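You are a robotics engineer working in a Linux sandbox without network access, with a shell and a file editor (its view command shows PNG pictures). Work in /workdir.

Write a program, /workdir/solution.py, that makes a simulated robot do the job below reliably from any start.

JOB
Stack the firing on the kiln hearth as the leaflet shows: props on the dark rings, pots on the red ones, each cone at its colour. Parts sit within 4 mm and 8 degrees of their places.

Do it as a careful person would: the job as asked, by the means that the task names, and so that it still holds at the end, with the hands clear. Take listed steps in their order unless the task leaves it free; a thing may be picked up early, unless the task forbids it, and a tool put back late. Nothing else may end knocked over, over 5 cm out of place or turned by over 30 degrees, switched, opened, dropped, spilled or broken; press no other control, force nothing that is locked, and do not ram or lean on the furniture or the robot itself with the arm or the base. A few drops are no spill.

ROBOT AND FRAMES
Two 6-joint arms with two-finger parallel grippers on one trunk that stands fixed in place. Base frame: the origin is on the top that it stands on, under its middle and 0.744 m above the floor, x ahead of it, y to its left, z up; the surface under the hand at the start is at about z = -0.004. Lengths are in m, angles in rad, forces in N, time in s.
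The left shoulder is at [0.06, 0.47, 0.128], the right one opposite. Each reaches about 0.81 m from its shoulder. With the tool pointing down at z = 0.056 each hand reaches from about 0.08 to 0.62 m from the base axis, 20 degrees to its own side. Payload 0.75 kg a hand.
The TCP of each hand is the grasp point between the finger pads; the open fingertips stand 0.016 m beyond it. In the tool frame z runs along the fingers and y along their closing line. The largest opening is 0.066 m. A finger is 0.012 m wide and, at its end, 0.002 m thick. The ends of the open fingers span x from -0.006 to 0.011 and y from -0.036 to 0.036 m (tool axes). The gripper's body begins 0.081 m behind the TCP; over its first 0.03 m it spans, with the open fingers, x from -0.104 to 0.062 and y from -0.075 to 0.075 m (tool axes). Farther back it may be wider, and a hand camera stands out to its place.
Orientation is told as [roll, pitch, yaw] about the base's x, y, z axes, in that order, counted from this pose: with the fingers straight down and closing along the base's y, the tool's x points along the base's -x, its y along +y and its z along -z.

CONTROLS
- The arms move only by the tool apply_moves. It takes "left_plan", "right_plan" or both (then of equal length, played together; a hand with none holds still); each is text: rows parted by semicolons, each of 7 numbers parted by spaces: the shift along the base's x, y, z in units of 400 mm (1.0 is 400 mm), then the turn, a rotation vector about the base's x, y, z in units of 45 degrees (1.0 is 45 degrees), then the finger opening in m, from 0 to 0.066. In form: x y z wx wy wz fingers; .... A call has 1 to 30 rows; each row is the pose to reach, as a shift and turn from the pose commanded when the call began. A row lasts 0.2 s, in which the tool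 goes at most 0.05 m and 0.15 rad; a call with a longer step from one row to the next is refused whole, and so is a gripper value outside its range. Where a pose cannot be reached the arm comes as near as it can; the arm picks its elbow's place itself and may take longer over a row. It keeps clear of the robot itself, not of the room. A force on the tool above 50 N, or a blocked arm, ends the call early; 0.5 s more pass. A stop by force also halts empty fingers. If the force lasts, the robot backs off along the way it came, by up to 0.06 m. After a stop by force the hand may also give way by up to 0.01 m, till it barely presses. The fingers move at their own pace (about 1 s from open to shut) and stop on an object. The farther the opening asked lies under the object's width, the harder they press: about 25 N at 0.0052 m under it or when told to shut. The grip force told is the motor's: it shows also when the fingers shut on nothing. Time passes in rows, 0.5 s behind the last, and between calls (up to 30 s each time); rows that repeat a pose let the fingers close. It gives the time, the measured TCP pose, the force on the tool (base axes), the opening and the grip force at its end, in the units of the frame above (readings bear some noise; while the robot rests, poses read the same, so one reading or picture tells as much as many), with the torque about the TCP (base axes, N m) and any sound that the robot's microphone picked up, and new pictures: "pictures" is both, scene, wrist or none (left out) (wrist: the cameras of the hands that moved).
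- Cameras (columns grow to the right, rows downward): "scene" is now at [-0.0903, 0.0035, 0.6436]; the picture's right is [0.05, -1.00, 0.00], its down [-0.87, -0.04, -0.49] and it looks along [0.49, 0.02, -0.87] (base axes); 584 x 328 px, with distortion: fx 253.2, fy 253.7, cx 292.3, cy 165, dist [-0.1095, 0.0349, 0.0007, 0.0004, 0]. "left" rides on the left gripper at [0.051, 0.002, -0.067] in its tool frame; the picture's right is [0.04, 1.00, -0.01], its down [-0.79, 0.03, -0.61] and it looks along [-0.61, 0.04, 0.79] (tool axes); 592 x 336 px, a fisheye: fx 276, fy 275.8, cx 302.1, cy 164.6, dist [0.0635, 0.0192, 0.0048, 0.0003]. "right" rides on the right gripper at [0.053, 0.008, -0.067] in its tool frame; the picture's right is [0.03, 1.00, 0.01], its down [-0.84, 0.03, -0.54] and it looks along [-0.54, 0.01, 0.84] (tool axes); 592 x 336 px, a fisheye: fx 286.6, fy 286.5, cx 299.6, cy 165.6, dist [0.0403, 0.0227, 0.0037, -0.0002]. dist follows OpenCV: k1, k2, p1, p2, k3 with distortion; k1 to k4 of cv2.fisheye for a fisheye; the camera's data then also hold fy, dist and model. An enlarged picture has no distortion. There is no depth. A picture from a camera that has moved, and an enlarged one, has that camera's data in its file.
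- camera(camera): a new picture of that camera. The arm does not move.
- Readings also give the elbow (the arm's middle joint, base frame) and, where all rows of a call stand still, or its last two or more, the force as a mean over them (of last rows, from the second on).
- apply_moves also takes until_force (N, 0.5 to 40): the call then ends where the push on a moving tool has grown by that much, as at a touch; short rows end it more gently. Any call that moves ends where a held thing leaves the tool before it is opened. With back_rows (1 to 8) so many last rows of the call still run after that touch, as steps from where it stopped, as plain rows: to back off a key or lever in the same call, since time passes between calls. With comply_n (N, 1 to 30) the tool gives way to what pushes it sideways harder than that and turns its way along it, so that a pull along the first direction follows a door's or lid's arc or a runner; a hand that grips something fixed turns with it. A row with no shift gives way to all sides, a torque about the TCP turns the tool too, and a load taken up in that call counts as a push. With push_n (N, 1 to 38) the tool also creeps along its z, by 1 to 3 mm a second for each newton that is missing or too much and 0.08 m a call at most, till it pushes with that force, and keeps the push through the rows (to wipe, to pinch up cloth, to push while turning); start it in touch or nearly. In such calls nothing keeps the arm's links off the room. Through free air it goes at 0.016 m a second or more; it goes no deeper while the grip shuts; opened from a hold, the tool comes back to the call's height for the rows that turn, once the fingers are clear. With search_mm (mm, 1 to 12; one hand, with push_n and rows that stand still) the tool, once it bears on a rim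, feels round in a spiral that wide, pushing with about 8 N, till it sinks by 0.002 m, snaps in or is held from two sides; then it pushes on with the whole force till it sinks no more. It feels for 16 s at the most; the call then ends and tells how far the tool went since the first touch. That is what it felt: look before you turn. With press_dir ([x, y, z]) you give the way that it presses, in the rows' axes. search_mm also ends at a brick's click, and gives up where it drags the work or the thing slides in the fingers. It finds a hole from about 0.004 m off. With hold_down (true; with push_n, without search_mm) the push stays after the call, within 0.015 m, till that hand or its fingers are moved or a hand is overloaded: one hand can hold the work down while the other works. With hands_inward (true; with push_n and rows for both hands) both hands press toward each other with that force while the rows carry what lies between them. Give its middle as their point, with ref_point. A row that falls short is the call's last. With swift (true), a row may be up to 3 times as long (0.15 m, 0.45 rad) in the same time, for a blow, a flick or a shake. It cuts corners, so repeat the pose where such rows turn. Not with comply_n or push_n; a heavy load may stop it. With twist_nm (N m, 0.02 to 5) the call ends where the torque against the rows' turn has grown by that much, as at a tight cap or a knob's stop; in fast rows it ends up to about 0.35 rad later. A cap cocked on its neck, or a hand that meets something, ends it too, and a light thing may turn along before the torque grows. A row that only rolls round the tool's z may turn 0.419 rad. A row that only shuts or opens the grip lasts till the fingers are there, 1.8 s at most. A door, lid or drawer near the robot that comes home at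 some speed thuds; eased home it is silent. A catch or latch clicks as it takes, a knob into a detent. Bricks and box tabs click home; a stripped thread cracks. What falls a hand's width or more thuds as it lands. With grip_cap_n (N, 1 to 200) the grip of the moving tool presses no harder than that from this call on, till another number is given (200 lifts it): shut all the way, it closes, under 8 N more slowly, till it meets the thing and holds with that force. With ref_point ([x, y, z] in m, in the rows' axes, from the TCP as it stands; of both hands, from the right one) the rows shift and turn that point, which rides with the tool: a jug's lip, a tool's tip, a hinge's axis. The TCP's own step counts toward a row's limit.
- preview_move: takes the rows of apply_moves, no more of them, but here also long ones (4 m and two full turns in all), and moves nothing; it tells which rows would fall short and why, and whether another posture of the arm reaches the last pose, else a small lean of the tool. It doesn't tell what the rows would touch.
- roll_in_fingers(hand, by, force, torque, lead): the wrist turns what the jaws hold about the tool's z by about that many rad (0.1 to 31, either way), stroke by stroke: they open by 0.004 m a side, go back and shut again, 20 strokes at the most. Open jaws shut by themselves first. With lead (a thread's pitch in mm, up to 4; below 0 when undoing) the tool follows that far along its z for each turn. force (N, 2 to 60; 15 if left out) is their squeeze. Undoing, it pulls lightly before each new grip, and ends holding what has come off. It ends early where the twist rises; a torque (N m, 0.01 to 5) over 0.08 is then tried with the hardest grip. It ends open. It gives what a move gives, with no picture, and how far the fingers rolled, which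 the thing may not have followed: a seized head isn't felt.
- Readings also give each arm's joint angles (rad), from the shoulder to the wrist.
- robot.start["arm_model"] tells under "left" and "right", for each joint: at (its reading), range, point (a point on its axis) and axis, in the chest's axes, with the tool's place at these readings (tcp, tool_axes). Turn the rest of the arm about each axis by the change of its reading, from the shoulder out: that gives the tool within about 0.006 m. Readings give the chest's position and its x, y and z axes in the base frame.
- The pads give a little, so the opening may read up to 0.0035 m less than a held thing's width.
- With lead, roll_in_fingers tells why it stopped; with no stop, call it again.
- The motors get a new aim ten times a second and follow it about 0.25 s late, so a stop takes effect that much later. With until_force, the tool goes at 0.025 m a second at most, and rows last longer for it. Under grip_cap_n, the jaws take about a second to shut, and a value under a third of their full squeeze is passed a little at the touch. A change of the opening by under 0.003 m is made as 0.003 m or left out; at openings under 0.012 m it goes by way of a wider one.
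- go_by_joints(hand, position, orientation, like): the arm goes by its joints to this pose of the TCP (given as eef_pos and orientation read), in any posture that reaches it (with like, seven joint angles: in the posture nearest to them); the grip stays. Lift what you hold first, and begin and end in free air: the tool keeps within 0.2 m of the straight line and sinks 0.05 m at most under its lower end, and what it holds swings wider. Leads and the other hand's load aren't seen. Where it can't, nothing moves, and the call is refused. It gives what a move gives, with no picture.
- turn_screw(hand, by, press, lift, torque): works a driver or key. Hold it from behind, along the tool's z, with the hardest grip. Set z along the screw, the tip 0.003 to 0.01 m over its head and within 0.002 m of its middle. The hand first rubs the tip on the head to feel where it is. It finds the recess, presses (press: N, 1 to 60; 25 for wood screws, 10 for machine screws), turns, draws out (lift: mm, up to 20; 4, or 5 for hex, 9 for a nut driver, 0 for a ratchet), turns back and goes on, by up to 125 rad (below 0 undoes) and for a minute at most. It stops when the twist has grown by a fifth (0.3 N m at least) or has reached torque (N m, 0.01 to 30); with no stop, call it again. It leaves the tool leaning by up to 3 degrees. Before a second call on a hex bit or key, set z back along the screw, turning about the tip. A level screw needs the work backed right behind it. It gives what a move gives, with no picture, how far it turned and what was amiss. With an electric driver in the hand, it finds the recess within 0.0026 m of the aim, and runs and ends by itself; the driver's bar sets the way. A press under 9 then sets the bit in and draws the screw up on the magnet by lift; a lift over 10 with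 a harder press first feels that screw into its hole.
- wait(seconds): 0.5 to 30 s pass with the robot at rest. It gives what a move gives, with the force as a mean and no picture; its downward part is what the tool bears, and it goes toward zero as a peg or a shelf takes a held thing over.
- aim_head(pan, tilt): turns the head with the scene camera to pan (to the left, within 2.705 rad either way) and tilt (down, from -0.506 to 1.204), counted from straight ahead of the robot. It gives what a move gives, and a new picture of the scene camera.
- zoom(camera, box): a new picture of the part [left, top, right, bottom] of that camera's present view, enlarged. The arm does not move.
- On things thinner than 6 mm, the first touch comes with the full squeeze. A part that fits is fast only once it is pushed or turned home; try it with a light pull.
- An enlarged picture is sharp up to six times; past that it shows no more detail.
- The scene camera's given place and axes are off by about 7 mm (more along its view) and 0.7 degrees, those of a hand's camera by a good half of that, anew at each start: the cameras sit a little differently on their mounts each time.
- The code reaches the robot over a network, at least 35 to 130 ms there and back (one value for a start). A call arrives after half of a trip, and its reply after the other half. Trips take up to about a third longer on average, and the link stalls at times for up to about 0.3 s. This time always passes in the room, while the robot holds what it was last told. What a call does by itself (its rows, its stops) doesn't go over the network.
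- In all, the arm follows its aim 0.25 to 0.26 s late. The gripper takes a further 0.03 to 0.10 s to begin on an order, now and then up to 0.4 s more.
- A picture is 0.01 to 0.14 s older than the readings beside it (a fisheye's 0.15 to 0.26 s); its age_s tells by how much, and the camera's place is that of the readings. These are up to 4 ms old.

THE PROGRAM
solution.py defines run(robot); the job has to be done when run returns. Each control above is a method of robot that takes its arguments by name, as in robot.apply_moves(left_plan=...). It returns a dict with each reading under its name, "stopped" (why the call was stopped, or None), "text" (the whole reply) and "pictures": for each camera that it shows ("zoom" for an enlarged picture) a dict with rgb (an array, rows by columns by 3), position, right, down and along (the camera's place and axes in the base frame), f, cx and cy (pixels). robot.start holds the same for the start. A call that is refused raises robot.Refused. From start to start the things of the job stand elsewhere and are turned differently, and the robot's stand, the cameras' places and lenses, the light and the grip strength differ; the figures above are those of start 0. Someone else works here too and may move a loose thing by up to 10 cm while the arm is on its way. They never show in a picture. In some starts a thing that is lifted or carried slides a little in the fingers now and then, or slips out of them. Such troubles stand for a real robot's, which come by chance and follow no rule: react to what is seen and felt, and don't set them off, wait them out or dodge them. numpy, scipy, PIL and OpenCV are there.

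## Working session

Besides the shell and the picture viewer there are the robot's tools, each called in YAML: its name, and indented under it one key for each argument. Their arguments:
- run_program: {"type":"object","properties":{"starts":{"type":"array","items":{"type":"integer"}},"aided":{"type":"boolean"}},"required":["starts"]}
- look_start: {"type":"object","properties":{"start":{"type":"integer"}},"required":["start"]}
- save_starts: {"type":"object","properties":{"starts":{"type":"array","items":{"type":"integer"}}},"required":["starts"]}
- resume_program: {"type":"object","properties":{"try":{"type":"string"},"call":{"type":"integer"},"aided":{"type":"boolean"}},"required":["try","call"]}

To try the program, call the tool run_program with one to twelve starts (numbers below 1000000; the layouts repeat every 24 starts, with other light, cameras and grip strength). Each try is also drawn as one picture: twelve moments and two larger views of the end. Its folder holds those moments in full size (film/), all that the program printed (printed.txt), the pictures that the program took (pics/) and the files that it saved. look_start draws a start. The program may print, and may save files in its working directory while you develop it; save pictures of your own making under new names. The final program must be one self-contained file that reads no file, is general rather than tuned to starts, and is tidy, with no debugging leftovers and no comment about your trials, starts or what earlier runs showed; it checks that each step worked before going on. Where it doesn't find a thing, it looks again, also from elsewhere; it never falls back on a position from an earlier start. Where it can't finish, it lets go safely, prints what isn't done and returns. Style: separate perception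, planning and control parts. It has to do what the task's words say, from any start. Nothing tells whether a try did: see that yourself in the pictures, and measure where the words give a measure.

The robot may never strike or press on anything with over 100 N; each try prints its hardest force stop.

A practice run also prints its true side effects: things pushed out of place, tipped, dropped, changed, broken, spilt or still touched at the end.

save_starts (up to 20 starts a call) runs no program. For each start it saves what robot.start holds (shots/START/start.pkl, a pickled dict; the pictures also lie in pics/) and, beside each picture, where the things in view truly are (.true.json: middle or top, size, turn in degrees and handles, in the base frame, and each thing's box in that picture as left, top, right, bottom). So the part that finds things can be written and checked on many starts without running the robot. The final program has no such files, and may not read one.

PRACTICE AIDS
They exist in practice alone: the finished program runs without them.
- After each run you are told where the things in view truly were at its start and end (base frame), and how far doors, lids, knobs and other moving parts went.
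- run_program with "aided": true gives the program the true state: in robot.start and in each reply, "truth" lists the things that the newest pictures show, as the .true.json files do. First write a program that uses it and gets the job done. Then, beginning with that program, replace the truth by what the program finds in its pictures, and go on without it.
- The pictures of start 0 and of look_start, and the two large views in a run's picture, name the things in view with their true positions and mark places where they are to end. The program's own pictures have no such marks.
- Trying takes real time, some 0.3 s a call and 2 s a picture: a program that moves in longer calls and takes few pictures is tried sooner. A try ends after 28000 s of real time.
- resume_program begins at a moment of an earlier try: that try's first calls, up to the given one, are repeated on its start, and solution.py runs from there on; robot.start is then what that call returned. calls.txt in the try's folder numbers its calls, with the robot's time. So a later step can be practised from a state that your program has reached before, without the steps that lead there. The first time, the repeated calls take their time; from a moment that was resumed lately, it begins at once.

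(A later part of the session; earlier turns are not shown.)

```bash
cd /workdir && ls -la . src dev runs && cat build.py && cat src/00_head.py src/10_shapes.py
```

```text
.:
total 52
drwxr-xr-x  8 agent agent 4096 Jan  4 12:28 .
drwxr-xr-x 22 root  root  4096 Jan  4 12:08 ..
-rw-r--r--  1 agent agent  282 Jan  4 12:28 build.py
drwxr-xr-x  2 agent agent 4096 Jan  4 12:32 dev
-rw-r--r--  1 agent agent  628 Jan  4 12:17 mont.py
drwxr-xr-x  2 agent agent 4096 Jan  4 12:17 pics
drwxr-xr-x 22 agent agent 4096 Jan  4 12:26 runs
drwxr-xr-x 14 agent agent 4096 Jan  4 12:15 shots
-rw-r--r--  1 agent agent 6313 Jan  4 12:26 solution.py
drwxr-xr-x  2 agent agent 4096 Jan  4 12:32 src
drwxr-xr-x  3 agent agent 4096 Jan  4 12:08 start0

dev:
total 132
drwxr-xr-x 2 agent agent  4096 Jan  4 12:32 .
drwxr-xr-x 8 agent agent  4096 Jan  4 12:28 ..
-rw-r--r-- 1 agent agent   765 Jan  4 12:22 an1.py
-rw-r--r-- 1 agent agent   492 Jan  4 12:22 an2.py
-rw-r--r-- 1 agent agent  4878 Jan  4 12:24 base.py
-rw-r--r-- 1 agent agent  4124 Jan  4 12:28 cal.pkl
-rw-r--r-- 1 agent agent 35604 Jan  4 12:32 cal2.pkl
-rw-r--r-- 1 agent agent  2123 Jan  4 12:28 fit1.py
-rw-r--r-- 1 agent agent  1601 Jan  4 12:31 fit2.py
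-rw-r--r-- 1 agent agent  2695 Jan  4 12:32 fit3.py
-rw-r--r-- 1 agent agent  1932 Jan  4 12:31 g.pkl
-rw-r--r-- 1 agent agent  9152 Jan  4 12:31 geo.py
-rw-r--r-- 1 agent agent   534 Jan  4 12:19 kin.py
-rw-r--r-- 1 agent agent  1171 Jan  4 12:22 plot.py
-rw-r--r-- 1 agent agent   630 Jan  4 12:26 rect.py
-rw-r--r-- 1 agent agent 21679 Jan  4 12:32 sol.py

runs:
total 88
drwxr-xr-x 22 agent agent 4096 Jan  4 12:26 .
drwxr-xr-x  8 agent agent 4096 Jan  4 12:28 ..
drwxr-xr-x  3 agent agent 4096 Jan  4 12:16 002_start0
drwxr-xr-x  4 agent agent 4096 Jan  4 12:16 003_start0
drwxr-xr-x  4 agent agent 4096 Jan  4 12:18 004_start0
drwxr-xr-x  4 agent agent 4096 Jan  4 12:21 005_start0
drwxr-xr-x  4 agent agent 4096 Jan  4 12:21 005_start1
drwxr-xr-x  4 agent agent 4096 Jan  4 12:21 005_start3
drwxr-xr-x  4 agent agent 4096 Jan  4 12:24 006_start0
drwxr-xr-x  4 agent agent 4096 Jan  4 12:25 007_start0
drwxr-xr-x  4 agent agent 4096 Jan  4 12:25 007_start1
drwxr-xr-x  4 agent agent 4096 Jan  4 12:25 007_start10
drwxr-xr-x  4 agent agent 4096 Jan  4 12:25 007_start11
drwxr-xr-x  4 agent agent 4096 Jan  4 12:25 007_start2
drwxr-xr-x  4 agent agent 4096 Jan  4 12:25 007_start3
drwxr-xr-x  4 agent agent 4096 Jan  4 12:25 007_start4
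drwxr-xr-x  4 agent agent 4096 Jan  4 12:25 007_start5
drwxr-xr-x  4 agent agent 4096 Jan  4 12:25 007_start6
drwxr-xr-x  4 agent agent 4096 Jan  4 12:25 007_start7
drwxr-xr-x  4 agent agent 4096 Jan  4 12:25 007_start8
drwxr-xr-x  4 agent agent 4096 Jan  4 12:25 007_start9
drwxr-xr-x  4 agent agent 4096 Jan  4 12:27 008_start0

src:
total 36
drwxr-xr-x 2 agent agent  4096 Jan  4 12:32 .
drwxr-xr-x 8 agent agent  4096 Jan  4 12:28 ..
-rw-r--r-- 1 agent agent  2132 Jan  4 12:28 00_head.py
-rw-r--r-- 1 agent agent  4749 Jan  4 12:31 10_shapes.py
-rw-r--r-- 1 agent agent  3450 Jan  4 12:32 11_parts.py
-rw-r--r-- 1 agent agent 11342 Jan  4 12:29 20_vision.py
import glob,sys
src='\n\n'.join(open(f).read().rstrip('\n')+'\n' for f in sorted(glob.glob('/workdir/src/*.py')))
open('/workdir/dev/sol.py','w').write(src)
if sys.argv[1:]!=['-']:
    open('/workdir/solution.py','w').write(src+''.join('\n\n'+open(f).read() for f in sys.argv[1:]))
"""Stack a firing on the kiln hearth as its leaflet shows."""

from dataclasses import dataclass, field

import cv2
import numpy as np
from scipy.spatial import ConvexHull
from scipy.spatial.transform import Rotation

MM = 0.001
DEG = np.pi / 180
UP = np.array([0.0, 0.0, 1.0])


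# ======================================================================================
# Geometry: poses are 4 x 4 matrices, lengths are in metres
# ======================================================================================

def pose(position=(0, 0, 0), rotation=None):
    matrix = np.eye(4)
    matrix[:3, 3] = position
    if rotation is not None:
        matrix[:3, :3] = rotation
    return matrix


def rot_y(angle):
    c, s = np.cos(angle), np.sin(angle)
    return np.array([[c, 0, s], [0, 1, 0], [-s, 0, c]])


def rot_z(angle):
    c, s = np.cos(angle), np.sin(angle)
    return np.array([[c, -s, 0], [s, c, 0], [0, 0, 1]])


def turn(rotation_vector):
    return cv2.Rodrigues(np.array(rotation_vector, float))[0]


def turn_of(rotation):
    return Rotation.from_matrix(rotation).as_rotvec()


def upright(x, y, z, yaw=0.0):
    return pose((x, y, z), rot_z(yaw))


def yaw_of(matrix):
    return np.arctan2(matrix[1, 0], matrix[0, 0])


def tilt_of(matrix):
    return np.arccos(np.clip(matrix[2, 2], -1, 1))


def wrap(angle):
    return (angle + np.pi) % (2 * np.pi) - np.pi


def inverse(matrix):
    return np.linalg.inv(matrix)


def apply(matrix, points):
    return np.asarray(points) @ matrix[:3, :3].T + matrix[:3, 3]


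def shifted(matrix, offset):
    return pose(offset) @ matrix


def nudged(matrix, step):
    """The pose shifted by step[:3] and turned about its own origin by step[3:6]."""
    return pose(matrix[:3, 3] + step[:3], turn(step[3:6]) @ matrix[:3, :3])


def step_between(start, end):
    """The step with which nudged() leads from one pose to the other."""
    return np.r_[end[:3, 3] - start[:3, 3], turn_of(end[:3, :3] @ start[:3, :3].T)]


def length(vectors):
    return np.linalg.norm(vectors, axis=-1)


def unit(vectors):
    return vectors / np.maximum(length(vectors), 1e-12)[..., None]
# ======================================================================================
# Shapes: what the things look like (drawn in millimetres at their nominal size)
# ======================================================================================

class Shape:
    """A polygon mesh, with sample points on every edge that a camera may see."""

    def __init__(self, faces, marks=(), plain=(), scale=1.0, spacing=2.0):
        """faces: convex polygons, anticlockwise from outside; plain: polygons whose edges
        are not looked for; marks: (closed path, outward normal, line width or 0 for a border)."""
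        size = scale * MM
        polygons = [np.array(p, float) for p in list(faces) + list(plain)]
        self.triangles = size * np.array(
            [[p[0], p[i], p[i + 1]] for p in polygons for i in range(1, len(p) - 1)])
        sides = np.cross(self.triangles[:, 1] - self.triangles[:, 0],
                         self.triangles[:, 2] - self.triangles[:, 0])
        self.triangles = self.triangles[length(sides) > 1e-10]
        corners = self.triangles.reshape(-1, 3)
        self.hull = corners[ConvexHull(corners).vertices]
        self.middle = (corners.min(0) + corners.max(0)) / 2
        self.extent = length(corners - self.middle).max()
        self.radius = length(corners[:, :2]).max()
        self.height = corners[:, 2].max()
        rows = []
        for a, b, first, second, crease, width in self._edges(polygons[:len(faces)], marks):
            count = max(1, round(length(b - a) / spacing))
            rows += [np.r_[(a + (b - a) * (i + 0.5) / count) * size, unit(b - a),
                           first, second, crease, width * size] for i in range(count)]
        rows = np.array(rows).reshape(-1, 14)
        self.points, self.tangents = rows[:, 0:3], rows[:, 3:6]
        self.normals = rows[:, 6:12].reshape(-1, 2, 3)
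        self.crease, self.widths = rows[:, 12] > 0, rows[:, 13]

    @staticmethod
    def _edges(faces, marks):
        shared = {}
        for face in faces:
            following = np.roll(face, -1, 0)
            normal = unit(np.cross(face, following).sum(0))
            for a, b in zip(face, following):
                if length(b - a) > 1e-6:
                    key = frozenset((tuple(np.round(a, 5)), tuple(np.round(b, 5))))
                    shared.setdefault(key, (a, b, []))[2].append(normal)
        for a, b, normals in shared.values():
            sharp = normals[0] @ normals[-1] < np.cos(50 * DEG)
            yield a, b, normals[0], normals[-1], sharp, 0.0
        for path, normal, width in marks:
            for a, b, n in zip(path, np.roll(path, -1, 0), np.broadcast_to(normal, path.shape)):
                yield a, b, n, n, True, width

    def outline(self, eye):
        """Indices of the edge samples that face an eye, given in the shape's frame."""
        facing = np.einsum('nkj,nj->nk', self.normals, eye - self.points) > 0
        return np.flatnonzero(np.where(self.crease, facing.any(1), facing[:, 0] != facing[:, 1]))


def circle(radius, z, x=0.0, y=0.0, count=28):
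    angles = np.arange(count) * 2 * np.pi / count
    return np.c_[x + radius * np.cos(angles), y + radius * np.sin(angles), np.full(count, z)]


def trapezium(depth, back, front, z, x=0.0, y=0.0):
    """Four corners, 'back' wide at the low end of x and 'front' wide at the high end."""
    return np.array([[x - depth / 2, y - back / 2, z], [x + depth / 2, y - front / 2, z],
                     [x + depth / 2, y + front / 2, z], [x - depth / 2, y + back / 2, z]])


def rectangle(size_x, size_y, z, x=0.0, y=0.0):
    return trapezium(size_x, size_y, size_y, z, x, y)


def walls(lower, upper):
    return list(np.stack([lower, np.roll(lower, -1, 0), np.roll(upper, -1, 0), upper], 1))


def block(lower, upper):
    return walls(lower, upper) + [lower[::-1], upper]


def lathe(profile):
    rings = [circle(radius, z) for radius, z in profile]
    return [face for lower, upper in zip(rings, rings[1:]) for face in walls(lower, upper)]


def pierced(outer, holes, axis):
    """A level four-cornered face cut into convex pieces around a row of holes along an axis."""
    outer, holes = np.roll(outer, -axis, 0), [np.roll(hole, -axis, 0) for hole in holes]
    low = [outer[0]] + [corner for hole in holes for corner in hole[[0, 1]]] + [outer[1]]
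    high = [outer[3]] + [corner for hole in holes for corner in hole[[3, 2]]] + [outer[2]]
    pieces = [[low[i], low[i + 1], high[i + 1], high[i]] for i in range(0, len(low), 2)]
    for row, order in ((low, 1), (high, -1)):
        rim = np.array(row)
        rim[:, 1 - axis] = row[0][1 - axis]
        pieces += [[rim[i], rim[i + 1], row[i + 1], row[i]][::order] for i in range(len(row) - 1)]
    return pieces
```

```bash
cd /workdir && cat src/11_parts.py src/20_vision.py
```

```text
# The hearth and the shelves have x toward their single dark ring.
PROP_SPOTS = [(-102, 44), (-102, -44), (102, 0)]
CUP_SPOTS = [(-38, 36), (38, 36), (-38, -36), (38, -36)]
VASE_SPOTS = [(-63, 0), (63, 0)]
JAR_SPOT, HOLDER_SPOT = (74, 0), (-80, 0)
SOCKET_SPOTS = [(0, 34), (0, 0), (0, -34)]
HEARTH_TOP, SHELF_TOP, HOLDER_TOP, SOCKET_FLOOR, TAB_X = 43, 9, 13.2, 7.7, 13.7
SHORT_PROP, TALL_PROP, JAR_TOP, LID_PLUG = 50, 66, 38, 7
PAINT = 1.6


def rings(spots, radius, z):
    return [(circle(radius, z, x, y, 40), UP, PAINT) for x, y in spots]


def hearth_shape(scale):
    top = rectangle(290, 170, HEARTH_TOP)
    marks = [(top, UP, 0)] + rings(PROP_SPOTS, 14.6, HEARTH_TOP) + rings(CUP_SPOTS, 23, HEARTH_TOP)
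    return Shape([], marks, block(rectangle(298, 178, 0), top), scale, 9)


def shelf_shape(marks, scale):
    top = rectangle(240, 125, SHELF_TOP)
    slots = [rectangle(24, 44, SHELF_TOP, x) for x in (-27, 27)]
    inside = pierced(top, slots, 0) + [face for slot in slots for face in walls(slot, slot * [1, 1, 0])]
    borders = [(path, UP, 0) for path in slots + [top]]
    return Shape(block(top * [1, 1, 0], top)[:-1], marks + borders, inside, scale, 5)


def beige_shelf_shape(scale):
    return shelf_shape(rings(PROP_SPOTS, 14.6, SHELF_TOP) + rings(VASE_SPOTS, 20, SHELF_TOP), scale)


def grey_shelf_shape(scale):
    frame = (rectangle(40, 110, SHELF_TOP, *HOLDER_SPOT), UP, PAINT)
    return shelf_shape(rings([JAR_SPOT], 26, SHELF_TOP) + [frame], scale)


def prop_shape(height):
    return lambda scale: Shape(lathe([(0, 0), (13, 0.5), (13, height - 0.9), (5.9, height), (5.9, 1)]),
                               scale=scale)


def pot_shape(foot, profile, hollow):
    """A pot whose glaze begins at the first point of its profile."""
    glaze = circle(profile[0][0] + 0.05, profile[0][1])
    mark = (glaze, unit(unit(glaze * [1, 1, 0]) - 0.3 * UP), 0)
    return lambda scale: Shape(lathe([(0, 0), (foot, 0)] + profile), [mark],
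                               lathe(profile[-1:] + hollow), scale, 2.5)


cup_shape = pot_shape(16.5, [(18.3, 6), (20.7, 14), (21, 39.2), (18, 40), (18, 14)], [(13, 6), (0, 6)])
jar_shape = pot_shape(20, [(22.3, 5), (24, 11), (24, 37.2), (20.2, 38), (20.2, 10)], [(16, 6), (0, 6)])
vase_shape = pot_shape(13.5, [(15.6, 6), (18, 13), (18, 30.7), (10.4, 44), (10, 49.6), (12.3, 55.8),
                              (10.8, 56.5), (7, 48)], [(7, 8), (0, 8)])


def lid_shape(scale):
    return Shape(lathe([(0, LID_PLUG), (25, LID_PLUG), (25, 10), (7, 14), (8, 24), (6, 27), (0, 27)]),
                 plain=lathe([(0, 0), (18, 0), (18, LID_PLUG)]), scale=scale)


def holder_shape(scale):
    top = rectangle(36, 106, HOLDER_TOP)
    mouths, floors = ([trapezium(19.5, 21.6, 14.75, z, *spot) for spot in SOCKET_SPOTS[::-1]]
                      for z in (HOLDER_TOP, SOCKET_FLOOR))
    tabs = [rectangle(5.2, 16.1, HOLDER_TOP, TAB_X, y) for _, y in SOCKET_SPOTS]
    borders = [(path, UP, 0) for path in [top] + mouths + floors + tabs]
    return Shape(block(top * [1, 1, 0], top)[:-1], borders, pierced(top, mouths, 1), scale)


def cone_shape(scale):
    def triangle(back, front, half, z):
        return np.array([[back, -half, z], [front, 0, z], [back, half, z]])

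    foot = block(trapezium(16.4, 18, 11.85, 0), trapezium(16.4, 18, 11.85, 13.4))
    spike = block(triangle(-6.8, 7.3, 7.7, 13.4), triangle(4.5, 7.7, 1.9, 53.5))
    return Shape(foot + spike, scale=scale, spacing=1.2)
# ======================================================================================
# Perception: pictures, and shapes fitted to their edges
# ======================================================================================

def colour_features(rgb):
    """Log brightness and two colour differences, which shadows hardly change."""
    log = np.log(np.asarray(rgb, np.float32) + 14)
    return log @ np.float32([[0.3, 1, 0.5], [0.55, -1, 0.5], [0.15, 0, -1]])


class View:
    """A picture without distortion, and the pose of its camera (x right, y down, z ahead)."""

    def __init__(self, rgb, focal, centre, camera):
        self.rgb, self.focal, self.centre, self.camera = rgb, focal, np.array(centre), camera
        self.size = np.array(rgb.shape[1::-1])
        self.features = colour_features(rgb)
        self.smooth = cv2.GaussianBlur(rgb.astype(np.float32), (0, 0), 0.7)

    def pixels(self, local):
        """Where points, given in the camera's frame, appear."""
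        return local[..., :2] / np.maximum(local[..., 2:], 1e-4) * self.focal + self.centre

    def project(self, points):
        return self.pixels(apply(inverse(self.camera), points))

    def contains(self, pixels, border=2):
        return ((pixels >= border) & (pixels <= self.size - 1 - border)).all(-1)

    def on_level(self, pixel, z):
        """The point at a height that a pixel shows."""
        ray = self.camera[:3, :3] @ np.r_[(pixel - self.centre) / self.focal, 1]
        return self.camera[:3, 3] + ray * (z - self.camera[2, 3]) / ray[2]

    def sample(self, pixels):
        grid = np.float32(pixels).reshape(len(pixels), -1, 2)
        values = cv2.remap(self.smooth, grid, None, cv2.INTER_LINEAR, borderMode=cv2.BORDER_REPLICATE)
        return values.reshape(pixels.shape[:-1] + (3,))


def hidden(points, shape, placement, slack=0.8 * MM):
    """Which points lie behind a shape; points and placement are in the camera's frame."""
    result = np.zeros(len(points), bool)
    middle = apply(placement, shape.middle)
    near = np.flatnonzero(length(np.cross(unit(points), middle)) < 1.1 * shape.extent)
    if len(near) == 0:
        return result
    a, b, c = np.moveaxis(apply(placement, shape.triangles), 1, 0)
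    normals = np.cross(b - a, c - a)
    offsets = (normals * a).sum(1)
    front = offsets < 0
    a, b, c, normals, offsets = a[front], b[front], c[front], normals[front], offsets[front]
    rays = points[near] * (1 - slack / length(points[near]))[:, None]
    inside = rays @ normals.T < offsets
    for start, end in ((a, b), (b, c), (c, a)):
        inside &= rays @ np.cross(start, end).T <= 0
    result[near] = inside.any(1)
    return result


class Outline:
    """The edge samples of a shape that a view should show, and where it does show them."""

    def __init__(self, view, shape, placement, screens=(), limit=320):
        """placement, and the (shape, placement) pairs in screens, are in the camera's frame."""
        chosen = shape.outline(inverse(placement)[:3, 3])
        everything = max(len(chosen), 1)
        local = apply(placement, shape.points[chosen])
        chosen = chosen[(local[:, 2] > 0.01) & view.contains(view.pixels(local))]
        in_frame = len(chosen) / everything
        if len(chosen) > limit:
            chosen = chosen[np.linspace(0, len(chosen) - 1, limit).astype(int)]
        chosen = chosen[~hidden(apply(placement, shape.points[chosen]), shape, placement)]
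        unscreened = max(len(chosen), 1)
        for screen in screens:
            chosen = chosen[~hidden(apply(placement, shape.points[chosen]), *screen)]
        self.view, self.points = view, shape.points[chosen]
        self.exposure = in_frame * len(chosen) / unscreened
        local = apply(placement, self.points)
        self.expected = view.pixels(local)
        tangents = shape.tangents[chosen]
        self.along = unit(view.pixels(apply(placement, self.points + 0.1 * MM * tangents)) - self.expected)
        self.across = self.along[:, ::-1] * [1, -1]
        breadth = np.cross(tangents, shape.normals[chosen, 0]) * shape.widths[chosen, None]
        beside = view.pixels(apply(placement, self.points + breadth)) - self.expected
        self.widths = np.abs((beside * self.across).sum(1))
        self.seen, self.weights = self.expected, np.zeros(len(chosen))

    def match(self, reach):
        """Look for each sample's edge or line up to so many pixels to either side."""
        if len(self.points) == 0:
            return self
        step = 0.5 if reach < 8 else 1.0
        is_line = self.widths > 0
        gaps = np.round(np.where(is_line, np.maximum(1.6, 0.9 * self.widths), 1.0) / step).astype(int)
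        span = int(reach / step) + 1
        offsets = np.arange(-span - gaps.max(), span + gaps.max() + 1) * step
        middle = self.expected[:, None] + offsets[:, None] * self.across[:, None]
        profile = sum(self.view.sample(middle + side * self.along[:, None]) for side in (-1.5, 0, 1.5)) / 3
        rows = np.arange(len(profile))[:, None]
        columns = np.arange(2 * span + 1) + gaps.max()
        here, before, after = (profile[rows, columns + side * gaps[:, None]] for side in (0, -1, 1))
        level = here.mean(1, keepdims=True) + 14
        mix = np.float32([[0.3, 1, 0.5], [0.55, -1, 0.5], [0.15, 0, -1]])
        border = length((after - before) / level @ mix)
        ridge = length((after + before - 2 * here) / level @ mix) / 2 - 0.3 * border
        strength = np.where(is_line[:, None], ridge, border)
        left, peak, right = strength[:, :-2], strength[:, 1:-1], strength[:, 2:]
        places = offsets[columns][1:-1]
        merit = np.sqrt(np.clip(peak, 0, 0.4)) * np.exp(-0.7 * (places / reach) ** 2)
        merit *= (peak >= left) & (peak > right)
        best = (rows[:, 0], merit.argmax(1))
        bend = np.minimum(left[best] - 2 * peak[best] + right[best], -1e-6)
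        found = places[best[1]] + step * np.clip(0.5 * (left[best] - right[best]) / bend, -1, 1)
        self.seen = self.expected + found[:, None] * self.across
        self.weights = np.clip((peak[best] - 0.025) / 0.06, 0, 1) * (merit[best] > 0)
        return self

    def misses(self, placement):
        """How far, in pixels, each sample lies from its edge at a placement."""
        return ((self.view.pixels(apply(placement, self.points)) - self.seen) * self.across).sum(1)

    def support(self, placement, tolerance=1.5):
        """The share of the samples that lie on an edge."""
        if len(self.points) < 12:
            return 0.0
        return float(np.mean((np.abs(self.misses(placement)) < tolerance) * np.minimum(2 * self.weights, 1)))


def adjust(outlines, placements, values, spread, softness, rounds=3):
    """Robust least squares for values, whose prior is zero with the given spread.

    placements(values) gives one placement for each outline. Returns values and covariance."""
    values, spread = np.array(values, float), np.asarray(spread, float)
    weights = np.concatenate([outline.weights for outline in outlines])

    def misses(trial):
        return np.concatenate([o.misses(p) for o, p in zip(outlines, placements(trial))])

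    for _ in range(rounds):
        now = misses(values)
        slopes = np.stack([(misses(values + 1e-3 * row) - now) / 1e-3 for row in np.diag(spread)], 1)
        trust = weights / (1 + (now / softness) ** 2) ** 2 / (2 * softness) ** 2
        curvature = slopes.T @ (slopes * trust[:, None]) + np.eye(len(values))
        values -= spread * np.linalg.solve(curvature, slopes.T @ (trust * now) + values / spread)
    return values, np.linalg.inv(curvature) * np.outer(spread, spread)


def fit(targets, placements, spread, reaches=(8, 5, 3, 2), values=None):
    """Fit values so that shapes lie on the edges in views.

    targets holds (view, shape, screens); returns values, covariance and the last outlines."""
    values = np.zeros(len(spread)) if values is None else values
    for reach in reaches:
        outlines = [Outline(view, shape, placement, screens).match(reach)
                    for (view, shape, screens), placement in zip(targets, placements(values))]
        values, covariance = adjust(outlines, placements, values, spread, max(0.4 * reach, 0.8))
    return values, covariance, outlines


def merge(views, camera, focal, low, high):
    """Join views taken from one place into that of a camera turned as given."""
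    size = tuple(np.round((np.array(high) - low) * focal).astype(int))
    centre = -np.array(low) * focal
    lens = np.array([[focal, 0, centre[0]], [0, focal, centre[1]], [0, 0, 1]])
    total, share = np.zeros(size[::-1] + (3,), np.float32), np.zeros(size[::-1], np.float32)
    for view in views:
        own = np.array([[view.focal, 0, view.centre[0]], [0, view.focal, view.centre[1]], [0, 0, 1]])
        warp = lens @ camera[:3, :3].T @ view.camera[:3, :3] @ inverse(own)
        ramps = [np.minimum(np.arange(n), np.arange(n)[::-1]) for n in view.size[::-1]]
        weight = cv2.warpPerspective(np.float32(np.outer(*ramps)), warp, size)
        total += weight[..., None] * cv2.warpPerspective(view.rgb, warp, size, flags=cv2.INTER_CUBIC,
                                                         borderMode=cv2.BORDER_REPLICATE)
        share += weight
    return View(np.uint8(total / np.maximum(share, 1e-6)[..., None] + 0.5), focal, centre, camera)


class EdgeMap:
    """A shrunken view's edge strength by direction, for sliding outlines over it."""

    DIRECTIONS = 12

    def __init__(self, view, shrink=1.0):
        self.view, self.shrink = view, shrink
        small = cv2.resize(view.features, None, fx=1 / shrink, fy=1 / shrink, interpolation=cv2.INTER_AREA)
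        small = cv2.GaussianBlur(small, (0, 0), 0.6)
        dx, dy = (cv2.Scharr(small, cv2.CV_32F, *order, scale=1 / 16) for order in ((1, 0), (0, 1)))
        xx, xy, yy = (np.einsum('ijk,ijk->ij', a, b) for a, b in ((dx, dx), (dx, dy), (dy, dy)))
        maps = []
        for angle in np.arange(self.DIRECTIONS) * np.pi / self.DIRECTIONS:
            c, s = float(np.cos(angle)), float(np.sin(angle))
            across = c * c * xx + 2 * c * s * xy + s * s * yy
            strength = np.maximum(np.sqrt(np.abs(across)) - 2.5 * np.sqrt(np.abs(xx + yy - across)) - 0.01, 0)
            strength = cv2.dilate(strength / (strength + 0.07), np.ones((3, 3)))
            maps.append(np.uint8(255 * cv2.GaussianBlur(strength, (0, 0), 0.7)))
        self.maps = np.array(maps)

    def slide(self, outline, reach):
        """The outline's score for every shift up to reach pixels, and those shifts."""
        span = int(np.ceil(reach / self.shrink))
        steps = np.arange(-span, span + 1) * self.shrink
        scores = np.zeros((len(steps), len(steps)), np.float32)
        angles = np.arctan2(outline.across[:, 1], outline.across[:, 0])
        directions = np.round(angles * self.DIRECTIONS / np.pi).astype(int) % self.DIRECTIONS
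        corners = np.round((outline.expected + 0.5) / self.shrink - 0.5).astype(int) - span
        for direction, (u, v) in zip(directions, corners):
            patch = self.maps[direction, max(v, 0):v + len(steps), max(u, 0):u + len(steps)]
            scores[max(-v, 0):, max(-u, 0):][:patch.shape[0], :patch.shape[1]] += patch
        return scores / 255 / max(len(corners), 20), np.dstack(np.meshgrid(steps, steps))
```

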